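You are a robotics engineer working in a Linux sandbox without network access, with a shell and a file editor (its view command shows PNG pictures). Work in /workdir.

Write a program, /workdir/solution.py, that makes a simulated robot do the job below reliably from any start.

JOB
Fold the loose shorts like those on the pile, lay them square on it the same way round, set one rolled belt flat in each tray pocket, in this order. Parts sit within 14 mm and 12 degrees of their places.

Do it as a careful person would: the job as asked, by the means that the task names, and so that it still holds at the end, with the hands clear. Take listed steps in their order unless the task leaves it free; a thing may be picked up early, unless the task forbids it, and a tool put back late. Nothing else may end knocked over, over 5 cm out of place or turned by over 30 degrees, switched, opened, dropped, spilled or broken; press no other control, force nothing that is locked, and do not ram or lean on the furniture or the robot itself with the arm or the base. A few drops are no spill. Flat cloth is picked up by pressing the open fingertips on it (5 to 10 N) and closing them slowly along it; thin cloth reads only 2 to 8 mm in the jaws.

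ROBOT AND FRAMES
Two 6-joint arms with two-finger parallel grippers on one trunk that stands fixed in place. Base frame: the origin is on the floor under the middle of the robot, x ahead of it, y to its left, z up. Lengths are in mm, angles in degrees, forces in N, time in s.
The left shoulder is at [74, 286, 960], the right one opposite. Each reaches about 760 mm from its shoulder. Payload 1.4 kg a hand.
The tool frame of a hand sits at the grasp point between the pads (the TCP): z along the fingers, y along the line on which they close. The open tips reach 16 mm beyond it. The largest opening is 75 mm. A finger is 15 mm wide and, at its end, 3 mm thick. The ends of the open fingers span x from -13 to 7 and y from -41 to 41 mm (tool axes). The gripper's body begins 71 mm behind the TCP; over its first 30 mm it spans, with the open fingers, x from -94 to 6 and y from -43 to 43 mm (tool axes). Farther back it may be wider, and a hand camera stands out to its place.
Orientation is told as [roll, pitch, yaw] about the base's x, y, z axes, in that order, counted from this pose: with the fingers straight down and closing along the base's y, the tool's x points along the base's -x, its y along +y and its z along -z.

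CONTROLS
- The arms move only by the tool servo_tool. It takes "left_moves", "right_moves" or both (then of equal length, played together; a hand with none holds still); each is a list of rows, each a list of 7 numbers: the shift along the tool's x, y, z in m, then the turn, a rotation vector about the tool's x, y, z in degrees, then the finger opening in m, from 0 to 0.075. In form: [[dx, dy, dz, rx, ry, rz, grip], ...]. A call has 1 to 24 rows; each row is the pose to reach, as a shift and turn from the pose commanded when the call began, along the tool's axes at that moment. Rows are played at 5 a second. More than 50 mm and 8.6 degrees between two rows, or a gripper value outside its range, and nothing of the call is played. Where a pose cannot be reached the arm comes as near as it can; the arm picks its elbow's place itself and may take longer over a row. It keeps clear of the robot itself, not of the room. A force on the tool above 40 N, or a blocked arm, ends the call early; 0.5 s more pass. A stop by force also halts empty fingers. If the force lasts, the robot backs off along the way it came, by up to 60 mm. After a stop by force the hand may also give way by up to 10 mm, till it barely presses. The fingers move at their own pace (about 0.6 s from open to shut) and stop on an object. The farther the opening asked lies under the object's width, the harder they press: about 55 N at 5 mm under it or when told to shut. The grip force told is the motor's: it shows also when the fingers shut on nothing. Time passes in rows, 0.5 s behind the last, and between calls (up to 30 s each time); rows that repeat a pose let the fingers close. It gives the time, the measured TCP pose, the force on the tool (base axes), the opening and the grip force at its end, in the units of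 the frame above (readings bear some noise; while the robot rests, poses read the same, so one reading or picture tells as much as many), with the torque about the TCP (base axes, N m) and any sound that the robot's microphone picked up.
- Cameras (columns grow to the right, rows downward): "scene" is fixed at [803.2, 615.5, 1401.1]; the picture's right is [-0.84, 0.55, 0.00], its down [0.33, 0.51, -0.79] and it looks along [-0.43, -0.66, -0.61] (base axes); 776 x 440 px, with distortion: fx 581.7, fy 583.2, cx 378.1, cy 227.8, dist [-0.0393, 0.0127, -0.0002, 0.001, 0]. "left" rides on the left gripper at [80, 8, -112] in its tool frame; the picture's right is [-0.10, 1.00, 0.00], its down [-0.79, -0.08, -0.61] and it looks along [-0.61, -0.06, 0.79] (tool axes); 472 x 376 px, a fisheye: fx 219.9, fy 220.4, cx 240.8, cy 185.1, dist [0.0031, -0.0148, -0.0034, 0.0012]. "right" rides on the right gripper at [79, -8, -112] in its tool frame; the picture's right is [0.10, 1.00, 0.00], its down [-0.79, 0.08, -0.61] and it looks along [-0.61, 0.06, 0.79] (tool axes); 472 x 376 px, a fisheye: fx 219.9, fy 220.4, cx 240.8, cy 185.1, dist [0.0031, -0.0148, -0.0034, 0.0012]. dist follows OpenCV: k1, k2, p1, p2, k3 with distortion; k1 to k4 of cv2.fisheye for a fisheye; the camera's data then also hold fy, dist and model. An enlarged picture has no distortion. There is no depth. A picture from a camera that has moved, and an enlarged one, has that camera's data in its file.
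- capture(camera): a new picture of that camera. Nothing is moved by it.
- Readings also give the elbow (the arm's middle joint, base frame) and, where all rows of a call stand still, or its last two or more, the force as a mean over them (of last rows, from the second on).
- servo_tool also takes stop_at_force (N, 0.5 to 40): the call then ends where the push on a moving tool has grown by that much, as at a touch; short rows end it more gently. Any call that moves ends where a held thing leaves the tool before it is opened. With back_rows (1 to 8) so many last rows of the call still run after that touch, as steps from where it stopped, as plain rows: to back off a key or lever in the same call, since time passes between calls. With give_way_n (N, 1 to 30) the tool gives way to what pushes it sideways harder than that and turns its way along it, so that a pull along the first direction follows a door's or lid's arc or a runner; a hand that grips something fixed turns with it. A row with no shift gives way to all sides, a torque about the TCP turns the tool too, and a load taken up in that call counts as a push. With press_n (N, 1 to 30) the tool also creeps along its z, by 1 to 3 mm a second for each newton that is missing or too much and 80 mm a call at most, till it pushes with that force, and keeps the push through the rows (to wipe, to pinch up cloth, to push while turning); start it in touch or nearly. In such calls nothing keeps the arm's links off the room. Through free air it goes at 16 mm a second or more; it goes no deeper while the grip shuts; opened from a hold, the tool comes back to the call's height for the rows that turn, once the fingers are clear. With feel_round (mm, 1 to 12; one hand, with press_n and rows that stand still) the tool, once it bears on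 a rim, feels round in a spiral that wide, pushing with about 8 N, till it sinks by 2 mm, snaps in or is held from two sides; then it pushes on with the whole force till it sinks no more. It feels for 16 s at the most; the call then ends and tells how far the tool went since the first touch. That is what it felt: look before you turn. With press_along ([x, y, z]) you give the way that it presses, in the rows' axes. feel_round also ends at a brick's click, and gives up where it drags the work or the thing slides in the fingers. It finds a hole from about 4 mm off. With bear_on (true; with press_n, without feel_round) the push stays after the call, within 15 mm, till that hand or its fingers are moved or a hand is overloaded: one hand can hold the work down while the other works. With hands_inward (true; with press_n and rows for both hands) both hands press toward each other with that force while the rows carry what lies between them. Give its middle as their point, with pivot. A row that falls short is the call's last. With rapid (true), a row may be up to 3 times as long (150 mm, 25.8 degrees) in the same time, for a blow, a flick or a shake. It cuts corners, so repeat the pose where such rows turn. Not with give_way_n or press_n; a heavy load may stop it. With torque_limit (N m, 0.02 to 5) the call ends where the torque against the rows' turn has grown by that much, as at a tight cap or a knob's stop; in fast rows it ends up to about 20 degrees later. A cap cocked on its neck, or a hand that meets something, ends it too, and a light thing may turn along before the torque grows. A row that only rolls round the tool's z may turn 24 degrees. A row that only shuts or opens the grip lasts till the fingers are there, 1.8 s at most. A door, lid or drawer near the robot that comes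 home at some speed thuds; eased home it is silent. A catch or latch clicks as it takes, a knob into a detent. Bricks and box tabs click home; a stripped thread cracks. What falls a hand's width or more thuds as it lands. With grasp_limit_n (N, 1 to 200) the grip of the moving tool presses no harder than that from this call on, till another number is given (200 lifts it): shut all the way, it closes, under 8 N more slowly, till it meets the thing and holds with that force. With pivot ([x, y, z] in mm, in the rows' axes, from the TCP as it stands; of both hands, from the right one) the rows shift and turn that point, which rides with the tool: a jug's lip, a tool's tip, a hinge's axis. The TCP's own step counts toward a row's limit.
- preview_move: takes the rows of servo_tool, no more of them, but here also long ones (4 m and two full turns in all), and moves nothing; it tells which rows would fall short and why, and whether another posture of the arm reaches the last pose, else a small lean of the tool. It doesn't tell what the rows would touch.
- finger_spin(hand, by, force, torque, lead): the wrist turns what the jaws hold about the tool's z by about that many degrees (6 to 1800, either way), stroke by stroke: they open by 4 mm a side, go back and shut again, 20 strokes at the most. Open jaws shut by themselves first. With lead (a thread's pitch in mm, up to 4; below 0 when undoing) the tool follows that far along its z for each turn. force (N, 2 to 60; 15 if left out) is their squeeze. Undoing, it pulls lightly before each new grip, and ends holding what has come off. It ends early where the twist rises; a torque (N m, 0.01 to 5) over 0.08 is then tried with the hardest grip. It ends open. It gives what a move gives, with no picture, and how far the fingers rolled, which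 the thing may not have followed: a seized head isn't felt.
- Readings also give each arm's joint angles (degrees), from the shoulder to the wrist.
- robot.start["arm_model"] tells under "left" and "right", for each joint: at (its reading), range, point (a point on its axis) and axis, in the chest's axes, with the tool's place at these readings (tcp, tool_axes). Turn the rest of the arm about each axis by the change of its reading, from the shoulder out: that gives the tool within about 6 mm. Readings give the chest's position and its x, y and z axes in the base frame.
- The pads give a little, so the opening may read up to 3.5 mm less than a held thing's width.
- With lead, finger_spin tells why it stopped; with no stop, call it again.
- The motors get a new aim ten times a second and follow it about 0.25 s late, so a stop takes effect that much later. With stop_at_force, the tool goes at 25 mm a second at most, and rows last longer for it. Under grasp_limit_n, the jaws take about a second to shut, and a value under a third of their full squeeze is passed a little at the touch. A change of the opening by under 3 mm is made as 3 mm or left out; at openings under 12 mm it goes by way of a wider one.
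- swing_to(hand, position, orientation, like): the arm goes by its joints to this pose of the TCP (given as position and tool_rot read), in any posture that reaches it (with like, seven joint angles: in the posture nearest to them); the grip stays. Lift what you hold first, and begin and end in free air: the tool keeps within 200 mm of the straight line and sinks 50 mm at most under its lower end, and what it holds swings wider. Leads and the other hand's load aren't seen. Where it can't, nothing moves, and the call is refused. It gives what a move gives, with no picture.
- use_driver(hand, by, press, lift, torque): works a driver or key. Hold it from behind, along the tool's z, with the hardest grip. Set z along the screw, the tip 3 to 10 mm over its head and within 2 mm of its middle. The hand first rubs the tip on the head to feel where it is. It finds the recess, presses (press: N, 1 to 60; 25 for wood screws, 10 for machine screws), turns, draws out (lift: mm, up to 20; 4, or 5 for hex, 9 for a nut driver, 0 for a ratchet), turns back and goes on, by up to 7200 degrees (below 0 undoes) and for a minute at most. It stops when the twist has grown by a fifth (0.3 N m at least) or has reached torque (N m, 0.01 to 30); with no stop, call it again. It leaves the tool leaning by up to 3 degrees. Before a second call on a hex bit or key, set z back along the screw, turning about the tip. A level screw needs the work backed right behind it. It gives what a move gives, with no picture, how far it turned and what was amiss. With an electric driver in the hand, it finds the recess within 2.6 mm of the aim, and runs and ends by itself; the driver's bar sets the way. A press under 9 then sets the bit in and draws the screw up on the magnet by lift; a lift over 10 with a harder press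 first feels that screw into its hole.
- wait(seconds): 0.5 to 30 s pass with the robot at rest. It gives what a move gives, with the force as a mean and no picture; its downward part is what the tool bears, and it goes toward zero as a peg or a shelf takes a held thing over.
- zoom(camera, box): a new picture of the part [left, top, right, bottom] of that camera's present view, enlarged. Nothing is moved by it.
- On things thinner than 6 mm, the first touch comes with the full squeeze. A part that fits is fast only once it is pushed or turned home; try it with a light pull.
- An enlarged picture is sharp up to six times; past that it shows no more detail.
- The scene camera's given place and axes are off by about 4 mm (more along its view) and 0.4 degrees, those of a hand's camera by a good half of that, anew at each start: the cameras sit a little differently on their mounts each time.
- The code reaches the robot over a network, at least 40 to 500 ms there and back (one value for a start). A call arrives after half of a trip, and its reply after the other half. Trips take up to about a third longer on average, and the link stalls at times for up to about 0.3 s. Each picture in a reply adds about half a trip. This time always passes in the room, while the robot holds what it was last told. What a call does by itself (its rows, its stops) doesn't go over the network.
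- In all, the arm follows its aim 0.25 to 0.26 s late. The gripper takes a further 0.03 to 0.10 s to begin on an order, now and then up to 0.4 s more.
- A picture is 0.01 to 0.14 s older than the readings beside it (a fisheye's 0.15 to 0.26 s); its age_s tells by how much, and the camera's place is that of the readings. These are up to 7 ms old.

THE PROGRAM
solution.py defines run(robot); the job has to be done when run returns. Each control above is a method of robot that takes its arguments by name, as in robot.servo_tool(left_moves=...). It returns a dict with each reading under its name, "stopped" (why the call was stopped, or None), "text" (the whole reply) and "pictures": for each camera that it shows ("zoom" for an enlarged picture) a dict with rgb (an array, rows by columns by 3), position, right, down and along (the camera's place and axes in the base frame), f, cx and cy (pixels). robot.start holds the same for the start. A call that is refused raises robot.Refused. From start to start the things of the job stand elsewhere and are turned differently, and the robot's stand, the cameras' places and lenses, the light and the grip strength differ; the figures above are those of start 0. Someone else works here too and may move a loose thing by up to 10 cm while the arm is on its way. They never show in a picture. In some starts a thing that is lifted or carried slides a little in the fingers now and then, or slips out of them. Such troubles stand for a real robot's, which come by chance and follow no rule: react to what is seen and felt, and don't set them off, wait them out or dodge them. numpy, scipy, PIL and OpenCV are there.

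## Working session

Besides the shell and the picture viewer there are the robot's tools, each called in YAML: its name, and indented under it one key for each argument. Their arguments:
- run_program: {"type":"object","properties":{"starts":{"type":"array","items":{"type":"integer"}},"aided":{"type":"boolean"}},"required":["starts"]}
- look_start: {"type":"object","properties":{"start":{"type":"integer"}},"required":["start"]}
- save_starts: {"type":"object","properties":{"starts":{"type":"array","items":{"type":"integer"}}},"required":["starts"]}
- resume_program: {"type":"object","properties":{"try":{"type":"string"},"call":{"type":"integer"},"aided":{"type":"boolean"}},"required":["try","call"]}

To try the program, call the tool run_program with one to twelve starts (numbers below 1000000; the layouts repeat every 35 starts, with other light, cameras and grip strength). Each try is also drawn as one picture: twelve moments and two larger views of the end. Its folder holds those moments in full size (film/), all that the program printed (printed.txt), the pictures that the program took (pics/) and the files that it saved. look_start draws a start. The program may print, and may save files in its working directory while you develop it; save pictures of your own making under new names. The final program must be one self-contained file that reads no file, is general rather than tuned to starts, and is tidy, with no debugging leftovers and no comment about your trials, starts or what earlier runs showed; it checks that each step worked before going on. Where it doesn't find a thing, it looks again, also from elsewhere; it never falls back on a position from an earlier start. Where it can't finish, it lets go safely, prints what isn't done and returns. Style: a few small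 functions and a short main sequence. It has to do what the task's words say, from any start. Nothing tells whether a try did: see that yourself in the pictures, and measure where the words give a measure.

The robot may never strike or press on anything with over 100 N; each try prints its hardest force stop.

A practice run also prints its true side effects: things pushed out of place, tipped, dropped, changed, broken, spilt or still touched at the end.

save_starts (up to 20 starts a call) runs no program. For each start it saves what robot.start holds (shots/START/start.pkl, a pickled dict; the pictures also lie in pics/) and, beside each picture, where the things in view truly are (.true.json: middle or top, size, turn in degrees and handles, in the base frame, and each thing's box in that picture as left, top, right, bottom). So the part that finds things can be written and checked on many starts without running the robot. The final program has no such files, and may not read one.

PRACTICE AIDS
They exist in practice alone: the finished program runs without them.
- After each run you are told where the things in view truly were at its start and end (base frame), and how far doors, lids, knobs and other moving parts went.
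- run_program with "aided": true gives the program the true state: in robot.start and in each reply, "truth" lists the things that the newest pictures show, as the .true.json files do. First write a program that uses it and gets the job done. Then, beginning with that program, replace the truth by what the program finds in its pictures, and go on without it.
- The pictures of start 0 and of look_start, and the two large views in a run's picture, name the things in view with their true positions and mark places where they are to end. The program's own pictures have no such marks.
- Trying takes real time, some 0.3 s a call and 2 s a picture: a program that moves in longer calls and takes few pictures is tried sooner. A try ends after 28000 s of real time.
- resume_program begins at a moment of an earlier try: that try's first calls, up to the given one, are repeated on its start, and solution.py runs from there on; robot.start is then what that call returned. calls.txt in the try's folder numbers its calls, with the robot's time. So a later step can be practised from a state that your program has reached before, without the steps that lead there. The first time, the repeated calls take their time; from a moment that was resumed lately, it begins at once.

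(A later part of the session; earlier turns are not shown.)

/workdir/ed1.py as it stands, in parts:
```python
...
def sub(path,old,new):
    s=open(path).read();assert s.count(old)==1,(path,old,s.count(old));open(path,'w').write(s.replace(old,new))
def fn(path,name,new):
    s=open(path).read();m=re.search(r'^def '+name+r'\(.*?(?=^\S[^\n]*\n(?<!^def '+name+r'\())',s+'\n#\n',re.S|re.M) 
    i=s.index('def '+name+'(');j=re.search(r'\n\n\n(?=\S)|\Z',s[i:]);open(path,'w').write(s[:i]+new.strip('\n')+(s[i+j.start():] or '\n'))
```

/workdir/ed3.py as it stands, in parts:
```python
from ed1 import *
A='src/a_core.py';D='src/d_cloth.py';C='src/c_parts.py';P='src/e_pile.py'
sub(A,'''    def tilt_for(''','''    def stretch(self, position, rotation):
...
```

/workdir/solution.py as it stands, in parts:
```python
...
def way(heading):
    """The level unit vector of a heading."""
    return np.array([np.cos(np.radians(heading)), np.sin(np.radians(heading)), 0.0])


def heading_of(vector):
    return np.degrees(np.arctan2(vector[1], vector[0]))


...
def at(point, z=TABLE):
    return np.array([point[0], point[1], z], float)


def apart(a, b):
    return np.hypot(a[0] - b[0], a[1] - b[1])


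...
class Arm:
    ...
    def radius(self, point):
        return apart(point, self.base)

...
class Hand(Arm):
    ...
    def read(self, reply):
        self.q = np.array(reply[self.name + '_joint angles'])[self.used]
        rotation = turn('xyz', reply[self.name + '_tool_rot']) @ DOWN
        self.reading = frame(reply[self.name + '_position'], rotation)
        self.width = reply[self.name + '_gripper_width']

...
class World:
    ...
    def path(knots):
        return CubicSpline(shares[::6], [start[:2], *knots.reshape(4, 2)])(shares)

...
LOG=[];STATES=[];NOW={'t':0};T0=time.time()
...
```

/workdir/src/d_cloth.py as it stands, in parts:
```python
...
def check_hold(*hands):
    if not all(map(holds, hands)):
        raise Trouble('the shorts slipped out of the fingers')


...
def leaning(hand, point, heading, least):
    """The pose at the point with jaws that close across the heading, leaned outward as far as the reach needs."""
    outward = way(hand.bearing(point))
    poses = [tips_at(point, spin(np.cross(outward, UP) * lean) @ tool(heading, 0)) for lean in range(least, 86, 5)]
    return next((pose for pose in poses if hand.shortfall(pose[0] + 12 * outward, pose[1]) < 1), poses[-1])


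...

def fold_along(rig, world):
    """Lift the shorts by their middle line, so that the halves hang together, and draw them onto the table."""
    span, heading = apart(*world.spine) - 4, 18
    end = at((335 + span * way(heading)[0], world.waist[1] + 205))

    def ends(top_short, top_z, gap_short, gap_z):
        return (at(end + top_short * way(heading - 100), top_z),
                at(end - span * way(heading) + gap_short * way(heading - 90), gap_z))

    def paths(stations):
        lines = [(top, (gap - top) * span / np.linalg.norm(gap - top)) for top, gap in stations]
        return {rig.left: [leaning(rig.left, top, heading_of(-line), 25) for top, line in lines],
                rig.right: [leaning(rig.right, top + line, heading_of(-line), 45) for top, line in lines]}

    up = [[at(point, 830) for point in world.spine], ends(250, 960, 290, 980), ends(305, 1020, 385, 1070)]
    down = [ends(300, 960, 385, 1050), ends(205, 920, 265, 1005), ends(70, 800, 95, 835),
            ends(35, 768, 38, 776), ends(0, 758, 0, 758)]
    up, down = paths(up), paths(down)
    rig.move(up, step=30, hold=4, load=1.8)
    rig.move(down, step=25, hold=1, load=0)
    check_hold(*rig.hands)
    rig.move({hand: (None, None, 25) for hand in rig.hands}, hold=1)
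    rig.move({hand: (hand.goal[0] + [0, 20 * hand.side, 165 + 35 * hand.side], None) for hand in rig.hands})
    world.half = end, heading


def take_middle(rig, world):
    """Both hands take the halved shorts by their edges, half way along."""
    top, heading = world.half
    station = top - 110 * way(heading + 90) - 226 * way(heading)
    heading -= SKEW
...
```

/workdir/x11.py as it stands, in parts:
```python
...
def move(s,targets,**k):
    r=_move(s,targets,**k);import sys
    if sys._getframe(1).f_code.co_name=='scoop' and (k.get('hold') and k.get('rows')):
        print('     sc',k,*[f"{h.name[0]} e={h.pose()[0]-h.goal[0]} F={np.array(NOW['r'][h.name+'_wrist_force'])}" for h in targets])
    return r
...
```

```bash
cd /workdir && cat src/e_pile.py && cat x11.py && cat dev.py && cat ed1.py | head -30
```

```text
# ---------------------------------------------------------------- onto the pile

TRAIL = 220  # from the held corner to the point of a towed packet that never slides sideways


def lie_of(outline):
    """Middle, heading and size of folded shorts that have their folds toward the robot and on the left."""
    middle, heading = middle_of(outline), 0
    for side in (90, 180, 90, 180):
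        slants = []
        for side in (heading + 90, heading + 180):
            first, last = (rim(outline, middle + s * way(side + 90), side) for s in (-85, 85))
            slants.append(wrap(heading_of(last - first) - side - 90))
        heading += np.mean(slants)
    axes = turn('z', heading)[:2, :2]
    low, high = (outline @ axes).min(0), (outline @ axes).max(0)
    return at(axes @ (low + high) / 2), heading, high - low


def folded_outline(rig, world, middle, z):
    """The outline of folded shorts, seen from above by the left hand."""
    sideways = way(rig.left.bearing(middle) + 90)
    views = [overlook(rig, rig.left, at(middle + s * sideways, z), 350) for s in (-80, 80)]
    return outline_in(world, views, middle, z)


def trail(path, heading):
    """The headings that a towed packet takes along the path of its held corner."""
    headings = [heading]
    for step in np.diff(path, axis=0):
        share = np.degrees(np.hypot(*step) / TRAIL)
        middle = headings[-1] + share / 2 * np.sin(np.radians(heading_of(step) - headings[-1]))
        headings.append(headings[-1] + share * np.sin(np.radians(heading_of(step) - middle)))
    return np.array(headings)


def plan_tow(hand, start, heading, goal, final):
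    """A path for the held corner, with the headings, that brings the packet to the goal at the final heading."""
    shares = np.linspace(0, 1, 25)

    def path(knots):
        return CubicSpline(shares[::6], [start[:2], *knots.reshape(4, 2)])(shares)

    def misses(knots):
        points = path(knots)
        headings, steps = trail(points, heading), np.diff(points, axis=0).T
        steering, lengths = wrap(heading_of(steps) - headings[:-1]), np.hypot(*steps)
        middle_miss = points[-1] - goal[:2] - 180 * (way(headings[-1]) - way(final))[:2]
        return np.r_[middle_miss, 3 * (headings[-1] - final), (0.01 + 0.03 * shares[1:] ** 2) * steering,
                     0.5 * np.maximum(abs(steering) - 60, 0), 0.03 * lengths, 0.2 * np.diff(lengths),
                     2 * np.maximum(np.hypot(*(points - hand.base[:2]).T) - 748, 0)]

    lead = apart(start, goal) / 3 * way(final)[:2]
    guess = [start[:2] + (goal[:2] - start[:2]) * s - 4 * s * (1 - s) * lead for s in (0.25, 0.5, 0.75, 1)]
    points = path(least_squares(misses, np.ravel(guess), max_nfev=60).x)
    return points, trail(points, heading)


def flat_grip(hand, point, heading):
    """The pose with flat jaws at the point, the fingers as near to the heading as the reach allows."""
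    radius, bearing = hand.radius(point), hand.bearing(point)
    swing = np.interp(radius, [480, 600, 700, 750], [60, 45, 25, 8])
    bank = np.interp(radius, [340, 480, 600, 700, 750], [35, 50, 62, 70, 76])
    rotation = lean_on(bearing + np.clip(heading - bearing, -swing, 26) + 90, -1, bank, 0)
    return point - 10 * rotation[:, 2], rotation


def silhouette(grid, view, outline, floor, thickness):
    """The table that a flat thing hides from a view."""
    scales = [(view.eye[2] - TABLE) / (view.eye[2] - floor - share * thickness) for share in (0, 0.5, 1)]
    return np.any([grid.fill(view.eye[:2] + (outline - view.eye[:2]) * np.reshape(scale, (-1, 1))) for scale in scales], 0)


def watch_tow(rig, world):
    """A picture of the towed packet and the pile from the right hand."""
    place = at((400, np.clip(world.pile[1] - 640, -130, 170)), 1130)
    rotations = [tool(heading_of(world.pile - place) - 8, tilt) for tilt in range(30, 91, 6)]
    rig.move({rig.right: (place, min(rotations, key=lambda turned: max(8, rig.right.shortfall(place, turned))))}, hold=1)
    return rig.look(rig.right)


def sight_turn(view, pile, shape, held, expected):
    """How far a shape has turned about the held point: the best match of its and the pile's silhouette."""
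    grid = Grid((held[0] - 250, held[0] + 450), (held[1] - 480, held[1] + 300), 3.0)
    *colours, seen = grid.sample(view, TABLE)
    evidence = np.pad(seen * (1.0 * is_cloth(*colours) - is_wood(*colours)), 12).astype(np.float32)
    under, beside = silhouette(grid, view, pile, TABLE + 4, 26), grid.clearance(~grid.fill(pile))
    slips = np.hypot(*np.mgrid[-12:13, -12:13]) ** 2

    def match(angle):
        outline = held[:2] + shape @ turn('z', angle)[:2, :2].T
        columns, rows = np.clip(grid.cells(outline), 0, np.subtract(beside.shape[::-1], 1)).T
        floor = np.maximum(np.interp(beside[rows, columns], [0, 70], [PILE_TOP, TABLE]),
                           held[2] - 8 - 0.4 * np.linalg.norm(shape, axis=1))
        hidden = (under | silhouette(grid, view, outline, floor + 4, 18)).astype(np.float32)
        return (cv2.matchTemplate(evidence, hidden, cv2.TM_CCORR) - 1.25 * slips).max() - 0.1 * (angle - expected) ** 2

    return max(expected + np.arange(-25, 26), key=match)


def take_packet(rig, world):
    """The left hand takes the folded shorts by their near left corner."""
    hand = rig.left
    rig.rest(rig.right)
    world.pile_outline = folded_outline(rig, world, world.pile, PILE_TOP - 8)
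    place, facing, _ = lie_of(world.pile_outline)
    for _ in range(TRIES):
        outline = folded_outline(rig, world, world.packet, TABLE + 14)
        middle, heading, size = lie_of(outline)
        for inset in range(45, 95, 5):
            edge = rim(outline, middle + (size[1] / 2 - inset) * way(heading + 90), heading + 180)
            held = edge + 12 * way(heading)
            goal = place + turn('z', facing - heading) @ (held - middle)
            if hand.radius(goal) < 740:
                break
        rotation = flat_grip(hand, edge, heading + 35)[1]
        rig.swing(hand, hand.posture(at(edge, 930), rotation))
        if scoop(rig, {hand: (edge, rotation)}, 70, 8, hover=3):
            pull = heading + heading_of((-88, 150 - inset))
            world.tow = held, goal, pull, facing - heading, 0.93 * (outline[::4] - held[:2])
            return
    raise Trouble('the folded shorts could not be taken up')


def tow(rig, world):
    """Tow the folded shorts onto the pile in legs, steering by how they are seen to turn."""
    hand, (point, goal, pull, final, shape) = rig.left, world.tow
    fingers, turned = heading_of(hand.goal[1][:, 2]), 0
    for rest in (430, 280, 160, 0):
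        points, headings = plan_tow(hand, point, pull + turned, goal, pull + final)
        to_go = np.r_[np.cumsum(np.hypot(*np.diff(points, axis=0).T)[::-1])[::-1], 0]
        leg = [i for i in range(1, len(points)) if to_go[i] >= rest][::-int(np.ceil(24 / to_go[-2]))][::-1]
        if not leg:
            continue
        heights = np.interp(to_go, [0, 80], [PILE_TOP + 26, PILE_TOP + 38])
        path = [flat_grip(hand, at(points[i], heights[i]), fingers + headings[i] - pull) for i in leg]
        rig.move({hand: path}, step=45, hold=1, load=0.7)
        rig.settle(hand, within=4 if rest else 2)
        check_hold(hand)
        if rest:
            point = at(points[leg[-1]], heights[leg[-1]])
            turned = sight_turn(watch_tow(rig, world), world.pile_outline[::4], shape, point, headings[leg[-1]] - pull)


def leave_packet(rig, world):
    """Draw the fingers off the folded shorts, and see that they lie square on the pile."""
    hand, (place, facing, size) = rig.left, lie_of(world.pile_outline)
    rig.move({hand: (hand.goal[0] - 6 * UP, None)}, load=0)
    rig.move({hand: (None, None, 28)}, rows=2, hold=1)
    clear = hand.goal[0] - 45 * hand.goal[1][:, 2] - 25 * way(facing)
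    rig.move({hand: [(clear, None), (clear + 80 * UP, None)]})
    hand.trim = np.zeros(3)
    rig.rest(rig.right)
    middle, heading, extent = lie_of(folded_outline(rig, world, world.pile, PILE_TOP + 10))
    rig.rest(hand)
    if apart(middle, place) > 20 or abs(heading - facing) > 12 or (extent - size).max() > 35:
        raise Trouble('the shorts do not lie square on the pile')
for n in 'lie_of find_spine raised_belts set_aside'.split(): traced(n)
for n in 'pinch scoop'.split(): traced(n,widths)
REF={}
def shorts_truth(*vs):
    for v in vs:
        for t in v.truth or []:
            if 'own_corners' in t: return t
_move=Rig.move
def move(s,targets,**k):
    r=_move(s,targets,**k);import sys
    if sys._getframe(1).f_code.co_name=='scoop' and (k.get('hold') and k.get('rows')):
        print('     sc',k,*[f"{h.name[0]} e={h.pose()[0]-h.goal[0]} F={np.array(NOW['r'][h.name+'_wrist_force'])}" for h in targets])
    return r
Rig.move=move
_turn=sight_turn
def sight_turn(view,pile,shape,held,expected):
    a=_turn(view,pile,shape,held,expected);t=shorts_truth(view)
    if t and 'P' in REF:
        P=np.array(t['own_corners']+[t['neck']])@[1,1j,0];Q=REF['P'];r=((P-P.mean())*(Q-Q.mean()).conj()).sum()
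        print('turn expected %.1f seen %.1f rigid %.1f'%(expected,a,np.degrees(np.angle(r))),held)
    else: print('turn expected %.1f seen %.1f'%(expected,a))
    return a
def see(name,where):
    def f(rig,world):
        p,h=where(world);t=shorts_truth(scene(rig,p,600))
        if t:
            REF['P']=np.array(t['own_corners']+[t['neck']])@[1,1j,0]
            print(name,((np.array(t['own_corners']+[t['centre']])-t['neck'])@turn('z',h)).astype(int).tolist(),t['neck'],t['lies_open'],t['top_z'],((np.array(t['corners'])-t['neck'])@turn('z',h))[:,:2].astype(int).tolist())
    f.__name__=name;f.__code__=f.__code__.replace(co_name=name);return f
_leave=leave_packet
def leave_packet(rig,world):
    try: _leave(rig,world)
    except Trouble as e: print('TROUBLE',e)
    try: scene(rig,world.pile,480)
    except Exception: pass
    T=[t for e in LOG[-3:] for t in e['truth'] or []];s=[t for t in T if 'own_corners' in t];p=[t for t in T if t['name'].startswith('folded') and t['centre'][2]>758]
    if s and p:
        s,p=s[0],p[0];R=turn('z',p['yaw']+90);f=lambda k:((np.array(s[k])-p['centre'])@R).round().astype(int).tolist()
        print('RESULT centre',f('centre'),'corners',f('corners'),'own',f('own_corners'),'neck',f('neck'),s['top_z'],s['lies_open'],p['centre'],p['yaw'])
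def run(robot): steps(robot,survey,find_cloth,clear_table,hang_up,draw_out,catch_corner,lay_out,see('flat',lambda w:(w.waist-[230,0,0],0)),take_spine,fold_along,see('half',lambda w:(w.half[0]-[180,180,0],18)),take_middle,fold_across,see('folded',lambda w:(w.packet,0)),take_packet,tow,leave_packet,fill_tray)


# ======== development wrapper
import pickle,time,traceback
np.set_printoptions(precision=1,suppress=True,linewidth=200)
import builtins
def print(*a): builtins.print(*a,file=open('out.txt','a'),flush=True)
LOG=[];STATES=[];NOW={'t':0};T0=time.time()
_call,_look=Rig.call,Rig.look
def call(s,control,**a):
    r=_call(s,control,**a);NOW['t']=r.get('time_s',NOW['t']);NOW['r']=r
    ex=[l[:170] for l in r['text'].split('\n') if l and not l.startswith(('left_','right_','chest','time_s','left joints','right joints','truth','stops so far','hardest','stopped in'))] if control in('servo_tool','swing_to') else []
    if ex or r.get('stopped'): print('   !!',NOW['t'],control,r.get('stopped'),ex)
    return r
def look(s,hand=None,box=None):
    v=_look(s,hand,box);r=NOW['r'];pic=dict(r['pictures']['zoom' if box else v.name])
    import sys;f=sys._getframe(1);tag=f.f_code.co_name+'<'+f.f_back.f_code.co_name
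    e=dict(pic=pic,cam=v.name,q=v.q,opening=v.opening,truth=r.get('truth'),t=NOW['t'],tag=tag,cal=(s.left.errors,s.right.errors,s.mounts,s.wood),pose={h.name:h.pose() for h in s.hands})
    pic['rgb']=cv2.imencode('.png',pic['rgb'])[1]
    LOG.append(e);open('log.pkl','ab').write(pickle.dumps(e));v.truth=r.get('truth');v.index=len(LOG)-1
    return v
Rig.call,Rig.look=call,look
def say(rig,tag,*hs):
    for h in hs or rig.hands:
        p,R=h.pose();print(f"{tag} t={NOW['t']} {h.name[0]} p={p} e={p-h.goal[0]} re={twist(R@h.goal[1].T)} w={h.width} q={h.q.astype(int)}")
def mark(rig,world,name):
    st=dict(hands=[h.__dict__ for h in rig.hands],mounts=rig.mounts,wood=rig.wood,scores=rig.scores,world=world.__dict__)
    STATES.append((name,NOW['t'],pickle.dumps(st)));pickle.dump(STATES,open('states.pkl','wb'));print('==',name,'t',NOW['t'],'real',int(time.time()-T0))
def restore(robot):
    import zlib,base64
    st=pickle.loads(zlib.decompress(base64.b64decode(STATE[min(STATE,key=lambda t:abs(t-robot.start['time_s']))])));rig=Rig.__new__(Rig);rig.robot=robot;rig.mounts=st['mounts'];rig.wood=st['wood'];rig.scores=st['scores']
    rig.left,rig.right=rig.hands=tuple(Hand.__new__(Hand) for _ in 'lr')
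    for h,d in zip(rig.hands,st['hands']): h.__dict__=d
    world=World();world.__dict__.update(st['world']);return rig,world
def steps(robot,*fs):
    rig,world=restore(robot) if STATE else (Rig(robot),World())
    names=[f.__name__ for f in fs]
    try:
        for f in fs[names.index(FROM) if FROM in names else 0:]:
            mark(rig,world,f.__name__);f(rig,world)
        mark(rig,world,'end')
    except Exception: print(traceback.format_exc()[-1500:]);builtins.print(traceback.format_exc()[-150:])
    rig.look()
def traced(name,after=None):
    f=globals()[name]
    def g(*a,**k):
        r=f(*a,**k)
        short=lambda x: x.name if isinstance(x,Hand) else '' if isinstance(x,(Rig,World,View)) else 'R' if getattr(x,'shape',0)==(3,3) else '..' if getattr(x,'size',0)>24 else '('+' '.join(map(short,x))+')' if isinstance(x,(tuple,list)) else '{'+' '.join(short(k)+':'+short(v) for k,v in x.items())+'}' if isinstance(x,dict) else f'{x:.1f}' if isinstance(x,float) else str(x)
        print(f"{NOW['t']:.0f} {name}",short(a),'->',short(r))
        if after: after(*a)
        return r
    globals()[name]=g
def scene(rig,p,size):
    "enlarged scene picture round a point"
    v=View(rig,None,SCENE[0]);c=v.pixels(np.array(p,float));r=size/2*v.focus[0]/np.linalg.norm(v.eye-p);H,W=v.rgb.shape[:2]
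    return rig.look(None,[int(max(0,c[0]-r*1.3)),int(max(0,c[1]-r*.8)),int(min(W,c[0]+r*1.3)),int(min(H,c[1]+r*.8))])
SCENE=[]
_steps=steps
def steps(robot,*fs):
    SCENE.append(robot.capture(camera='scene')['pictures']['scene']);_steps(robot,*fs)
def cloth_truth(*vs):
    for v in vs:
        for t in v.truth or []:
            if 'own_corners' in t: return np.array(t['own_corners'])
def widths(rig,*a): print('      w',rig.left.width,rig.right.width)
import re
def sub(path,old,new):
    s=open(path).read();assert s.count(old)==1,(path,old,s.count(old));open(path,'w').write(s.replace(old,new))
def fn(path,name,new):
    s=open(path).read();m=re.search(r'^def '+name+r'\(.*?(?=^\S[^\n]*\n(?<!^def '+name+r'\())',s+'\n#\n',re.S|re.M) 
    i=s.index('def '+name+'(');j=re.search(r'\n\n\n(?=\S)|\Z',s[i:]);open(path,'w').write(s[:i]+new.strip('\n')+(s[i+j.start():] or '\n'))
```

```bash
cd /workdir && cat src/b_things.py
```

```text
# ---------------------------------------------------------------- belts and tray in pictures

BELT_TOP = TABLE + 36
TRAY_BOX = np.array([[x, y, z] for x in (-75, 75) for y in (-75, 75) for z in (TABLE, TABLE + 22)])
COMPASS = np.array([way(a)[:2] for a in range(0, 360, 10)])


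class Grid:
    """A map of part of the table: rows run along x, columns along y."""

    def __init__(self, x_range, y_range, cell):
        self.origin, self.cell = np.array([x_range[0], y_range[0]], float), cell
        self.x, self.y = np.meshgrid(np.arange(*x_range, cell), np.arange(*y_range, cell), indexing='ij')

    def sample(self, view, z):
        """The view's colours on a level plane, and where it sees that plane."""
        pixels = view.pixels(np.dstack([self.x, self.y, 0 * self.x + z])).astype(np.float32)
        maps = [cv2.remap(plane.astype(np.float32), pixels, None, cv2.INTER_LINEAR) for plane in view.colours()]
        steep = np.hypot(self.x - view.eye[0], self.y - view.eye[1]) < 2.6 * (view.eye[2] - z)
        return (*maps, view.clear(pixels) & steep)

    def points(self, cells):
        """Table coordinates of (column, row) cells."""
        return np.asarray(cells, float)[..., ::-1] * self.cell + self.origin

    def cells(self, points):
        return np.round((np.asarray(points)[..., :2] - self.origin) / self.cell)[..., ::-1].astype(np.int32)

    def fill(self, polygon):
        return cv2.fillPoly(np.zeros(self.x.shape, np.uint8), [self.cells(polygon)], 1) > 0

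    def clearance(self, free):
        return cv2.distanceTransform(np.pad(free, 1).astype(np.uint8), cv2.DIST_L2, 5)[1:-1, 1:-1] * self.cell


BENCH = Grid((100, 1000), (-900, 1200), 2.0)


def outlines(mask, least=0):
    found = cv2.findContours(mask.astype(np.uint8), cv2.RETR_EXTERNAL, cv2.CHAIN_APPROX_NONE)[0]
    return [contour[:, 0] for contour in found if cv2.contourArea(contour) >= least]


def disc(radius):
    x, y = np.ogrid[-int(radius):int(radius) + 1, -int(radius):int(radius) + 1]
    return (np.hypot(x, y) <= radius + 0.3).astype(np.uint8)


def closed(mask, radius):
    return cv2.morphologyEx(mask.astype(np.uint8), cv2.MORPH_CLOSE, disc(radius)) > 0


def opened(mask, radius):
    return cv2.morphologyEx(mask.astype(np.uint8), cv2.MORPH_OPEN, disc(radius)) > 0


def ring_mean(plane, inner, outer):
    x, y = np.ogrid[-outer:outer + 1, -outer:outer + 1]
    ring = ((np.hypot(x, y) >= inner) & (np.hypot(x, y) <= outer)).astype(np.float32)
    return cv2.filter2D(plane.astype(np.float32), -1, ring / ring.sum())


def find_belts(view, top=BELT_TOP):
    """The tops of the belts that lie flat: olive rings round a dark hole."""
    light, red, yellow, seen = BENCH.sample(view, top)
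    olive = (red < -0.07) & (yellow - red > 0.04) & (light < -0.15) & seen
    hole = ring_mean(light, 6, 10) - ring_mean(light, 0, 3)
    share = ring_mean(olive, 5, 10)
    scores = np.where((share > 0.8) & (ring_mean(olive, 17, 19) < 0.5) & (hole > 0.15), hole + 4 * share, 0)
    tops = []
    while scores.max() > 0:
        peak = np.unravel_index(scores.argmax(), scores.shape)
        near = tuple(slice(max(0, i - 4), i + 5) for i in peak)
        weights = np.maximum(hole[near] - hole[near].max() / 2, 0)
        tops.append(at([np.average(grid[near], weights=weights) for grid in (BENCH.x, BENCH.y)], top))
        scores[np.hypot(BENCH.x - tops[-1][0], BENCH.y - tops[-1][1]) < 45] = 0
    return tops


def fit_tray(view, outline):
    """Middle and heading of a tray whose silhouette is the outline, or None."""
    level = TRAY_BOX[:, 2].mean()
    seen = view.on_plane(outline, level)[:, :2]
    middle, size, angle = cv2.minAreaRect(seen.astype(np.float32))
    if min(size) < 110 or max(size) > 280:
        return None

    def misses(x):
        rays = TRAY_BOX @ turn('z', x[2]).T * [x[3], x[3], 1] + at(x, 0) - view.eye
        cast = view.eye + rays * (level - view.eye[2]) / rays[:, 2:]
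        hidden = (cast[:, :2] @ COMPASS.T).max(0) - (seen @ COMPASS.T).max(0)
        return np.r_[np.where(hidden > 0, 2 * np.log1p(abs(hidden) / 2), hidden), 60 * (x[3] - 1)]

    fit = least_squares(misses, [*middle, angle, 1], x_scale=[1, 1, 1, 0.01], loss='soft_l1', max_nfev=25)
    good = abs(fit.x[3] - 1) < 0.18 and np.percentile(abs(fit.fun), 70) < 3.5
    return (at(fit.x, level), fit.x[2]) if good and 100 < fit.x[0] < 950 else None


def find_trays(view):
    """The tray as [(middle, heading)] if the picture shows it whole."""
    _, red, yellow = view.colours()
    hulls = [cv2.convexHull(outline)[:, 0] for outline in outlines(closed((red > 0.2) & (yellow > -0.05), 2), 200)]
    fits = [fit_tray(view, hull) for hull in hulls if view.clear(hull).all() and view.rays(hull)[:, 2].max() < -0.3]
    return [fit for fit in fits if fit]


def gather(points, radius):
    """Middles of the clusters of points, the fullest first."""
    points, middles = np.array(points).reshape(-1, 3), []
    while len(points):
        near = np.linalg.norm(points[:, None] - points, axis=2) < radius
        middles.append(np.median(points[near[near.sum(1).argmax()]], axis=0))
        points = points[np.linalg.norm(points - middles[-1], axis=1) > max(radius, 40)]
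    return middles


# ---------------------------------------------------------------- calibration

POSTURES = [(-39, -20, 150, -8, 47, -86), (-16, -15, 99, 31, 84, -83), (22, 7, 122, -4, 96, -76),
            (31, 3, 90, 72, 110, -47), (-8, 49, 44, 81, 82, -105), (-27, 29, 76, 79, 87, 7),
            (14, 47, 51, 54, 111, 38), (28, 0, 106, 54, 131, 75), (7, -2, 148, -28, 110, 100),
            (6, 2, 103, 70, 88, 86), (-41, 13, 78, 58, 42, 53)]
ARM_SPREAD = [0.6, 0.8, 0.8, 2.5, 2.5, 2.5, 0.001, 0.05, 0.05, 0.15, 0.3, 0.3, 2.5, 2, 2.5]
SPREADS = np.array(2 * ARM_SPREAD + 2 * [0.25, 0.25, 0.25, 2, 2, 2] + [0.3, 0.3, 0.3, 4, 4, 6])


def set_errors(rig, scores):
    """Share out the errors, given in units of their spreads. Straight ahead, an arm is read almost truly."""
    rig.scores, values = scores, scores * SPREADS
    for hand, own in zip(rig.hands, values[:30].reshape(2, 15)):
        ahead = np.array([0, 25, 75, 80, 90, 0])
        moved = hand.forward(ahead + own[:6])[0] - hand.forward(ahead)[0]
        hand.errors = np.r_[own[:12], own[12:] - moved[:3, 3]]
    rig.mounts = dict(zip(('left', 'right', 'scene'), values[30:].reshape(3, 6)))


def sightings(views, marks, gate):
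    """(view, index of the mark, ray in the camera's axes) for each belt or tray seen near a mark."""
    for view, points in views:
        for point in points:
            index = np.linalg.norm(marks - point, axis=1).argmin()
            if np.linalg.norm(marks[index] - point) < gate:
                ray = (point - view.eye) @ view.axes
                yield view, index, ray / np.linalg.norm(ray)


def robust_fit(misses, x, weights, scale):
    """Gauss-Newton on rows of misses, heeding outliers less; weights hold x near zero."""
    for _ in range(3):
        miss = misses(x)
        slopes = np.stack([(misses(x + 1e-3 * unit) - miss) / 1e-3 for unit in np.eye(len(x))], -1)
        step = np.zeros(len(x))
        for _ in range(15):
            trust = 1 / (1 + ((miss + slopes @ step) ** 2).sum(1) / scale ** 2)
            normal = np.einsum('n,nki,nkj->ij', trust, slopes, slopes, optimize=True) + np.diag(weights)
            step = -np.linalg.solve(normal, np.einsum('n,nki,nk->i', trust, slopes, miss) + weights * x)
        x = x + step
    return x


def adjust(rig, marks, seen, scale):
    """Fit the errors of the arms and cameras, and the marks, to the sightings."""
    groups = []
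    for hand in (*rig.hands, None):
        own = [(view.told, view.q, index, ray) for view, index, ray in seen if view.hand is hand]
        groups += [(hand, *map(np.array, zip(*own)))] if own else []

    def misses(x):
        set_errors(rig, x[:48])
        places, parts = marks + x[48:].reshape(-1, 2) @ np.eye(2, 3), []
        for hand, told, q, index, rays in groups:
            mount = rig.mounts[hand.name if hand else 'scene']
            poses = told @ frame(mount[3:], spin(mount[:3]))
            poses = hand.correction(q) @ poses if hand else poses
            local = ((places[index] - poses[:, :3, 3])[:, None] @ poses[:, :3, :3])[:, 0]
            parts.append((local / np.linalg.norm(local, axis=1)[:, None] - rays) / 0.003)
        return np.vstack(parts)

    loose = np.zeros(2 * len(marks))
    x = robust_fit(misses, np.r_[rig.scores, loose], np.r_[np.ones(48), loose + 1e-5], scale)
    set_errors(rig, x[:48])
    return marks + x[48:].reshape(-1, 2) @ np.eye(2, 3)


def fit_views(rig, views, passes):
    """Adjust in passes of (gate, scale); gives the belts' places."""
    for gate, scale in passes:
        belts = [find_belts(view) for view in views]
        trays = [[middle for middle, _ in find_trays(view)] for view in views]
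        trusted = 1 if gate > 40 and len(belts[0]) >= 3 else len(views)
        marks = np.array(gather(sum(belts[:trusted], []), gate / 2)[:4] + gather(sum(trays, []), gate)[:1])
        if len(marks) < 3:
            raise Trouble('the belts and the tray were not found')
        seen = list(sightings(zip(views, map(list.__add__, belts, trays)), marks, gate))
        marks = adjust(rig, marks, seen, scale)
        for view in views:
            view.correct()
    return [mark for mark in marks if mark[2] == BELT_TOP]


def tour(rig, hand, middle):
    """Pictures of the things from many postures of one arm."""
    facing = np.clip(hand.bearing(middle), -50, 50) * hand.axes[0, 2]
    views = [rig.look(hand) for posture in POSTURES if rig.swing(hand, np.add(posture, [facing, 0, 0, 0, 0, 0]))]
    rig.rest(hand)
    return views
```

```bash
cd /workdir && cat src/c_parts.py
```

```text
# ---------------------------------------------------------------- the table

CORNERS = np.array([[1, 1, 0], [1, -1, 0], [-1, -1, 0], [-1, 1, 0]])
SEAM = np.array([[30, 215], [-100, 245], [-180, 278], [-330, 325], [-480, 325]])  # from the waist's middle, with room
CAMERA = np.array([80, 0, -112])  # in the tool frame
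REACHES = (655, 690)  # from an arm's base to a belt: with ease, and at most


class World:
    """What is known of the table and the things on it."""
    belts = tray = home = edge = free = waist = None


def square(middle, heading, half):
    return at(middle) + half * CORNERS @ turn('z', heading).T


def distances(point):
    return np.hypot(BENCH.x - point[0], BENCH.y - point[1])


def cheapest(costs, allowed, z):
    best = np.unravel_index(np.where(allowed, costs, np.inf).argmin(), costs.shape)
    return np.array([BENCH.x[best], BENCH.y[best], z])


def aim(hand, point, distance):
    """A pose with the fingers pointing at the point, from as nearly above as the arm gets."""
    rotations = [tool(hand.bearing(point), tilt) for tilt in range(10, 70, 5)]
    poses = [(point - distance * rotation[:, 2], rotation) for rotation in rotations]
    return next((pose for pose in poses if hand.shortfall(*pose) + hand.stretch(*pose) < 3), None) or aim(
        hand, at(hand.base + 0.9 * (point - hand.base), point[2]), distance)


def peek(rig, hand, point, distance=170):
    rig.move({hand: aim(hand, point, distance)}, hold=1)
    return rig.look(hand)


def search(rig, point, distances):
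    """Views of a point from the right hand, then of the table from the scene camera and from the hand."""
    for distance in distances:
        yield peek(rig, rig.right, point, distance)
    rig.rest(*rig.hands)
    yield rig.look()
    for y in (-500, -300, -100, 100):
        yield peek(rig, rig.right, at((520, y)), 330)


def vote(views, z, test):
    """Where on a level plane most views, the nearer ones counting more, pass a colour test."""
    passed = total = 1e-30
    for view in views:
        *colours, seen = BENCH.sample(view, z)
        weight = seen * (1 if view.hand else 16) / np.hypot(distances(view.eye), view.eye[2] - z) ** 4
        passed, total = passed + weight * test(*colours), total + weight
    return (passed - 1e-30) / total


def is_wood(light, red, yellow):
    return (red + yellow > -0.13) & (red < 0.09) & (abs(yellow) < 0.13) & (light > -0.6)


def is_cloth(light, red, yellow):
    """Clearly bluer than grey, or a paler sheen right beside that."""
    blue = -red - yellow
    typical = np.median(np.r_[blue[(blue > 0.52) & (light > -1.6)], 0.65])
    sure = opened((cv2.blur(blue, (3, 3)) > 0.75 * typical) & (yellow < -0.15), 2)
    return (cv2.dilate(sure.astype(np.uint8), disc(4)) > 0) & (blue > 0.45 * typical)


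def sight_tray(views, near):
    """The tray's middle and heading; of its four like headings, the one nearest to near."""
    trays = [tray for view in views for tray in find_trays(view)]
    if not trays:
        return None
    middle = gather([place for place, _ in trays], 10)[0]
    turns = [heading for place, heading in trays if apart(place, middle) < 15]
    heading = np.degrees(np.angle(np.exp(4j * np.radians(turns)).sum())) / 4
    return middle, near + wrap(heading - near, 90)


def map_table(world, views):
    """Where the table is free, or will be once the belts, the tray and the heap are moved."""
    wood = vote(views, TABLE + 8, is_wood) > 0.6
    rows = wood[:, (BENCH.y[0] > -200) & (BENCH.y[0] < 500)].mean(1)
    world.edge = BENCH.x[np.argmax(rows > 0.5), 0]
    cloth = opened(vote(views, TABLE + 8, is_cloth) > 0.3, 10)
    loose = BENCH.fill(square(*world.tray, 90)) | (BENCH.clearance(~cloth) < 40)
    for belt in world.belts:
        loose |= distances(belt) < 45
    taken = ~(wood | loose) & (BENCH.x > world.edge + 20)
    taken &= opened(taken, 4) | (BENCH.clearance(~loose) > 30)
    taken = cv2.morphologyEx(taken.astype(np.uint8), cv2.MORPH_CLOSE, np.ones((1, 101), np.uint8))
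    world.free = ~closed(taken, 12) & (BENCH.x > world.edge + 20) & (BENCH.y > BENCH.y.min())


def survey(rig, world):
    """Calibrate the arms and cameras on the belts and the tray, and map the table."""
    rig.move({hand: (None, None, 0) for hand in rig.hands})
    rig.rest(*rig.hands)
    views = [rig.look()]
    things = find_belts(views[0]) + [middle for middle, _ in find_trays(views[0])]
    middle = np.median(things, axis=0) if things else at((500, 0))
    for hand in rig.hands[::-1]:
        views += tour(rig, hand, middle)
    for y in (middle[1] - 250, -650):
        place = np.array([400, y, 1080])
        rig.move({rig.right: (place, tool(rig.right.bearing(place), 0))})
        views.append(rig.look(rig.right))
    world.belts = fit_views(rig, views, [(70, 8), (24, 3), (14, 1.5)])
    world.tray = world.home = sight_tray(views, 0)
    if len(world.belts) < 4 or not world.tray:
        raise Trouble('the four belts and the tray were not all found')
    map_table(world, views)


def filling_place(hand, world):
    """Where the tray can be filled: at home, or a straight push short of it. Gives the push too."""
    middle, heading = world.home
    pushes = sorted(heading + 90 * np.arange(-2, 3), key=lambda push: abs(wrap(push - hand.bearing(middle))))[:2]
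    for reach, short, push in product(REACHES, [0, *range(20, 200, 5)], pushes):
        place = middle - short * way(push)
        if (max(map(hand.radius, square(place, heading, 36))) < reach + 12 * (short == 0)
                and (short == 0 or world.free[BENCH.fill(square(place, heading, 80))].all())):
            return place, push
    raise Trouble('the tray stands out of reach')


def tray_spot(hand, world, area):
    """Where the tray can wait beside the area, or None."""
    if not area[BENCH.fill(square(*world.tray, 78))].any():
        return world.tray
    room = cv2.erode((world.free & ~area).astype(np.uint8), np.ones((81, 81), np.uint8)) > 0
    room &= (abs(BENCH.y - world.waist[1] + 350) < 150) & (distances(hand.base) < 715)
    if room.any():
        costs = distances(hand.base) - 5 * np.minimum(BENCH.clearance(room), 16)
        return cheapest(costs, room, TABLE), world.tray[1] - wrap(world.tray[1], 90)


def belt_spots(hand, world, barred, reach):
    """Where the belts in the barred part of the table can wait outside it, or None."""
    radii, room = distances(hand.base), BENCH.clearance(world.free)
    beside = BENCH.clearance(~barred)
    usable = (room > 50) & (beside > 30) & (radii > 280) & (radii < reach)
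    places, spots = list(world.belts), {}
    for i in sorted(range(4), key=lambda i: hand.radius(places[i])):
        if beside[tuple(BENCH.cells(places[i])[::-1])] < 26:
            allowed = usable & np.all([distances(place) > 82 for place in places[:i] + places[i + 1:]], axis=0)
            if not allowed.any():
                return None
            places[i] = spots[i] = cheapest(radii - 0.4 * BENCH.y - 5 * np.minimum(room, 68), allowed, BELT_TOP)
    return spots


def lay_area(waist, margin=0):
    """The table that the spread shorts take up, with a margin on their right for the hand."""
    right = SEAM * [1, -1] - margin * np.outer([0.4, 0.6, 1, 1, 1], [0, 1])
    return BENCH.fill(np.r_[SEAM, right[::-1]] + waist[:2])


def plan_table(hand, world):
    """Choose where the shorts are spread out. Gives the waiting places of the tray and the belts."""
    fixed = ~world.free & (BENCH.x > world.edge + 110)
    for y in range(int(np.clip(world.pile[1] - 470, 0, 120)), 201, 10):
        world.waist = at((690 + 0.075 * y, y))
        if (lay_area(world.waist, 30) & fixed & (BENCH.y < y)).sum() < 25:
            break
    trays = [world.home, (filling_place(hand, world)[0], world.home[1])]
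    for margin, reach in product((45, 20, 0), REACHES):
        spot = tray_spot(hand, world, lay_area(world.waist, margin))
        if spot:
            barred = np.any([BENCH.fill(square(*tray, 92)) for tray in trays + [spot]], axis=0)
            barred |= lay_area(world.waist, margin + 20) | (BENCH.y > world.waist[1])
            spots = belt_spots(hand, world, barred, reach)
            if spots is not None:
                return spot, spots
    raise Trouble('there is no room to spread out the shorts')


# ---------------------------------------------------------------- handling the belts and the tray

def strain(hand, world, pose):
    """Zero for a pose in reach that keeps the hand off the robot's base and its camera off the things."""
    camera, wrist = pose[0] + pose[1] @ CAMERA, pose[0] - 200 * pose[1][:, 2]
    crowded = camera[2] < TABLE + 58 and (any(apart(belt, camera) < 60 for belt in world.belts)
                                          or not world.free[distances(camera) < 35].all())
    return (max(0, hand.shortfall(*pose) - 2) + hand.stretch(*pose) / 10 + max(0, 205 - min(wrist[0], camera[0]))
            + max(0, TABLE + (58 if crowded else 20) - camera[2]))


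def lower(rig, hand, pose, opening=None):
    """Come down on a pose from straight above."""
    position, rotation = pose
    ready = rig.move({hand: [(position + 65 * UP, rotation, opening), (position + 24 * UP, None)]}, hold=1)
    if ready:
        rig.settle(hand, within=1.5)
    return ready and rig.move({hand: pose}, rows=3, hold=1)


def rise(rig, hand, height=65, opening=None):
    """Open or shut the fingers, then go straight up."""
    if opening is not None:
        rig.move({hand: (None, None, opening)})
    risen = rig.move({hand: (hand.goal[0] + height * UP, None)}, rows=3)
    hand.trim = np.zeros(3)
    return risen


def sight_belt(rig, world, index):
    """Look for one belt from above its last known place, then from farther off."""
    others = world.belts[:index] + world.belts[index + 1:]
    for view in search(rig, world.belts[index], (170, 320)):
        found = [belt for belt in find_belts(view) if all(apart(belt, other) > 30 for other in others)]
        if found:
            return min(found, key=lambda belt: apart(belt, world.belts[index]))
    raise Trouble('a belt was lost from sight')


def belt_grip(hand, world, top, tilt):
    """(strain, pose) of the easiest grip on a flat belt at that tilt."""
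    grips = []
    for swing in (0, -45, 45, -90, 90):
        heading = hand.bearing(top) + swing
        pose = tips_at(top + 5 * way(heading) - 15 * UP, tool(heading, tilt))
        grips.append((strain(hand, world, pose) + abs(swing) / 45, pose))
        if grips[0][0] == 0 or hand.radius(top) > 400:
            break
    return min(grips, key=lambda grip: grip[0])


def belt_poses(hand, world, start, goal):
    """Poses for taking a belt and setting it down, as like in tilt as can be."""
    tilts = np.arange(0, 56, 5)
    picks, places = ([belt_grip(hand, world, top, tilt) for tilt in tilts] for top in (start, goal))
    costs = [[3 * (pick[0] + place[0]) for place in places] for pick in picks]
    costs += abs(tilts[:, None] - tilts) + 0.1 * abs(tilts - 30)
    i, j = np.unravel_index(costs.argmin(), costs.shape)
    return picks[i][1], places[j][1]


def carry_belt(rig, hand, world, index, goal):
    """One try at setting a belt down with its top at the goal."""
    pick, place = belt_poses(hand, world, world.belts[index], goal)
    held = lower(rig, hand, pick, 75) and rise(rig, hand, opening=0) and 46 < hand.width < 62
    if held:
        held = lower(rig, hand, place) and 46 < hand.width < 62
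        world.belts[index] = goal if held else at(hand.pose()[0], BELT_TOP)
    rise(rig, hand, opening=63 if held and goal[2] > BELT_TOP else 75)
    if not held:
        rig.rest(hand)


def set_aside(rig, hand, world, index):
    """Carry a belt to free table that both hands reach easily."""
    room = BENCH.clearance(world.free & ~BENCH.fill(square(*world.tray, 90)))
    for other in world.belts:
        room = np.minimum(room, distances(other) - 30)
    reaches = np.maximum(distances(rig.left.base), distances(rig.right.base))
    carry_belt(rig, hand, world, index, cheapest(reaches, (room > 70) & (BENCH.x > 400), BELT_TOP))


def bring_belt(rig, world, index, goal):
    """Find a belt afresh and, unless it is at the goal, try once to carry it there. Tells whether it was."""
    for _ in range(2):
        known, world.belts[index] = world.belts[index], sight_belt(rig, world, index)
        if apart(world.belts[index], known) < 40:
            break
    if goal[2] == BELT_TOP and apart(world.belts[index], goal) < 12:
        return True
    if rig.right.radius(world.belts[index]) > REACHES[1]:
        rig.rest(rig.right)
        set_aside(rig, rig.left, world, index)
        rig.rest(rig.left)
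    else:
        carry_belt(rig, rig.right, world, index, goal)
    return False


def check_tray(rig, world):
    """Look for the tray from above its last known place, then from elsewhere. Gives the view."""
    for view in search(rig, world.tray[0], (300, 380)):
        tray = sight_tray([view], world.tray[1])
        if tray:
            world.tray = tray
            return view
    raise Trouble('the tray was lost from sight')


def tray_poses(hand, world, goal):
    """Poses for holding the tray by a wall or a divider, where it stands and at the goal."""
    options = []
    for quarter in range(0, 360, 90):
        if abs(wrap(world.tray[1] + quarter - hand.bearing(world.tray[0]))) < 70:
            for side, tilt in product((0, 73, -73), range(25, 56, 5)):
                poses = [tips_at(at(middle, TABLE + 10) + turn('z', heading + quarter) @ [-38, side, 0],
                                 tool(heading + quarter, tilt)) for middle, heading in (world.tray, goal)]
                options.append((sum(strain(hand, world, pose) for pose in poses) + abs(side) / 40 + tilt / 50, poses))
    return min(options, key=lambda option: option[0])[1]


def move_tray(rig, world, goal):
    """Carry the empty tray till it is seen at the goal."""
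    hand = rig.right
    for _ in range(6):
        check_tray(rig, world)
        if apart(world.tray[0], goal[0]) < 8 and abs(world.tray[1] - goal[1]) < 5:
            return
        pick, place = tray_poses(hand, world, goal)
        held = lower(rig, hand, pick, 34) and rise(rig, hand, opening=0) and hand.width > 0.5
        if held:
            held = lower(rig, hand, place)
            world.tray = at(goal[0] + hand.pose()[0] - place[0]), goal[1]
        rise(rig, hand, opening=30)
        if not held:
            rig.rest(hand)
    raise Trouble('the tray could not be moved')


def push_tray(rig, world, heading):
    """Slide the filled tray along the heading to its home, with the open fingers on its near wall."""
    hand, ends = rig.right, [world.tray[0] - 95 * way(heading), world.home[0] - 80 * way(heading)]
    options = [[tips_at(at(end, TABLE + 6), tool(heading, tilt)) for end in ends] for tilt in range(25, 56, 5)]
    start, end = min(options, key=lambda poses: sum(strain(hand, world, pose) for pose in poses))
    if lower(rig, hand, start, 75) and rig.move({hand: end}, step=10, hold=1):
        rig.settle(hand)
        rig.move({hand: (end[0] - 15 * way(heading), None)}, rows=2)
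        world.tray = world.home
    rise(rig, hand)


def clear_table(rig, world):
    """Set the belts and the tray aside, to make room for the shorts."""
    spot, spots = plan_table(rig.right, world)
    for index, goal in spots.items():
        if not any(bring_belt(rig, world, index, goal) for _ in range(6)):
            raise Trouble('a belt could not be set aside')
    if spot is not world.tray:
        move_tray(rig, world, spot)
    rig.rest(rig.right)


def check_pockets(rig, world):
    """Look at the tray. Gives its empty pockets and the indices of the belts that are in none."""
    found = find_belts(check_tray(rig, world), BELT_TOP + 4)
    pockets = [at(pocket, BELT_TOP + 4) for pocket in square(*world.tray, 36)]
    seated = [pocket for pocket in pockets if any(abs(turn('z', -world.tray[1]) @ (belt - pocket)).max() < 10 for belt in found)]
    gaps = np.reshape([apart(belt, pocket) for belt in world.belts for pocket in seated], (4, -1))
    matches = dict(zip(*linear_sum_assignment(gaps)))
    for index, pocket in matches.items():
        world.belts[index] = seated[pocket]
    return [pocket for pocket in pockets if not any(pocket is other for other in seated)], set(range(4)) - set(matches)


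def raised_belts(rig, world):
    """The belts in the tray that stand higher than the others, as views from left and right show."""
    hand, eyes, places = rig.right, [], []
    position, rotation = aim(hand, world.tray[0], 270)
    for side in (-1, 1):
        rig.move({hand: (position + 130 * side * rotation[:, 1] - 20 * way(hand.bearing(position)), rotation)}, hold=1)
        view = rig.look(hand)
        found = find_belts(view, BELT_TOP + 4)
        eyes.append(view.eye)
        places.append([next((top for top in found if apart(top, belt) < 25), np.nan * UP) for belt in world.belts])
    base = eyes[1] - eyes[0]
    heights = np.subtract(*places) @ base / (base @ base) * (eyes[0][2] - BELT_TOP)
    return np.flatnonzero(heights > np.sort(heights)[1] + 4.5).tolist()


def fill_tray(rig, world):
    """Bring the tray back and set a belt flat in each pocket, the far ones first."""
    hand = rig.right
    place, heading = filling_place(hand, world)
    move_tray(rig, world, (place, world.home[1]))
    for _ in range(16):
        empty, loose = check_pockets(rig, world)
        raised = [] if empty else raised_belts(rig, world)
        if empty:
            index = max(loose, key=lambda i: (apart(world.belts[i], world.tray[0]) < 110, hand.radius(world.belts[i])))
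            bring_belt(rig, world, index, max(empty, key=hand.radius))
        elif raised:
            set_aside(rig, hand, world, raised[0])
        else:
            break
    else:
        raise Trouble('not every pocket has its belt')
    for _ in range(3):
        if (world.home[0] - world.tray[0]) @ way(heading) > 12:
            push_tray(rig, world, heading)
            check_tray(rig, world)
    rig.rest(hand)
```

```bash
cd /workdir && cp -r src src_078 && cat > /tmp/e.py <<'EOF'
import sys; sys.path.insert(0,'/workdir')
from ed1 import *
fn('src/d_cloth.py','fold_along','''
def fold_along(rig, world):
    """Lift the shorts by their middle line, so that the halves hang together, and draw them onto the table."""
    span, heading = apart(*world.spine) - 4, 18
    end = at((335 + span * way(heading)[0], world.waist[1] + 205), 0)

    def ends(stations):
        return [(end + top, end - span * way(heading) + gap) for top, gap in stations]

    def paths(pairs):
        left, right = [], []
        for top, gap in pairs:
            gap, along = top + (gap - top) * span / np.linalg.norm(gap - top), heading_of(top - gap)
            left.append(leaning(rig.left, top, along, 25))
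            right.append(leaning(rig.right, gap, along, int(np.interp(rig.right.radius(gap), [250, 400], [20, 45]))))
        return {rig.left: left, rig.right: right}

    up = [((-20, -248, 1000), (0, -276, 980)), ((-45, -302, 1120), (-10, -366, 1050))]
    down = [((-45, -302, 1080), (-10, -366, 1000)), ((-35, -302, 1020), (-7, -250, 950)),
            ((-20, -295, 895), (-4, -185, 885)), ((-12, -185, 858), (-3, -110, 825)),
            ((-5, -70, 778), (0, -40, 772)), ((0, 0, 758), (0, 0, 758))]
    up, down = paths([[at(point, 830) for point in world.spine]] + ends(up)), paths(ends(down))
    rig.move(up, step=30, hold=4, load=1.8)
    rig.move({hand: down[hand][:2] for hand in rig.hands}, step=25, hold=2, load=1)
    rig.move({hand: down[hand][2:] for hand in rig.hands}, step=25, hold=1, load=0)
    check_hold(*rig.hands)
    rig.move({hand: (None, None, 25) for hand in rig.hands}, hold=1)
    rig.move({hand: (hand.goal[0] + [0, 20 * hand.side, 165 + 35 * hand.side], None) for hand in rig.hands})
    world.half = at(end), heading
''')
sub('x11.py',"T=[t for e in LOG[-3:] for t in e['truth'] or []]","T=[t for e in LOG[:-4:-1] for t in e['truth'] or []]")
EOF
python3 /tmp/e.py && ./mk.py x11.py && python3 -c "import ast;ast.parse(open('solution.py').read())" && ls runs | tail -12 && cat ev.py && ls start0/pics && cat start0/pics/*scene*.json | head -50
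```

```text
078_start0
078_start13
078_start30
078_start4
078_start5
078_start9
079_start0
080_start0
081_start0
082_start0
083_start0
084_start0
# ev.py run starts: ortho views of the packet before the tow, and on the pile
from ov import *
ims=[];lab=[]
for s in map(int,sys.argv[2].split(',')):
    rig,V=replay(sys.argv[1],s);O=[v for v in V if 'folded_outline' in v.e['tag']]
    for k,z in ((0,768),(2,754),(len(O)-2,782))[:len(O)//2]:
        vs=O[k:k+2];T=[t for v in (vs if k==2 else O[:2]) for t in v.truth or [] if ('own_corners' in t if k==2 else t['name'].startswith('folded') and t['centre'][2]>760)]
        c=np.array(T[0]['centre']) if T else vs[0].eye;ims.append(ortho(vs,(c[0]-200,c[0]+200,c[1]-210,c[1]+210),1.25,z,50,c[:2],k>0));lab.append(f'{s} {k}')
    while len(ims)%3: ims.append(ims[-1]*0);lab.append('')
mont(ims,'v/a.png',6,.85,lab)
000_left.json
000_left.png
000_right.json
000_right.png
000_scene.json
000_scene.png
{"position": [803.2, 615.5, 1401.1], "right": [-0.837, 0.5471, 0.0], "down": [0.3349, 0.5124, -0.7907], "along": [-0.4326, -0.6619, -0.6122], "f": 581.7, "cx": 378.1, "cy": 227.8, "fy": 583.2, "dist": [-0.0393, 0.0127, -0.0002, 0.001, 0], "model": "radial", "age_s": 0.048}
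```

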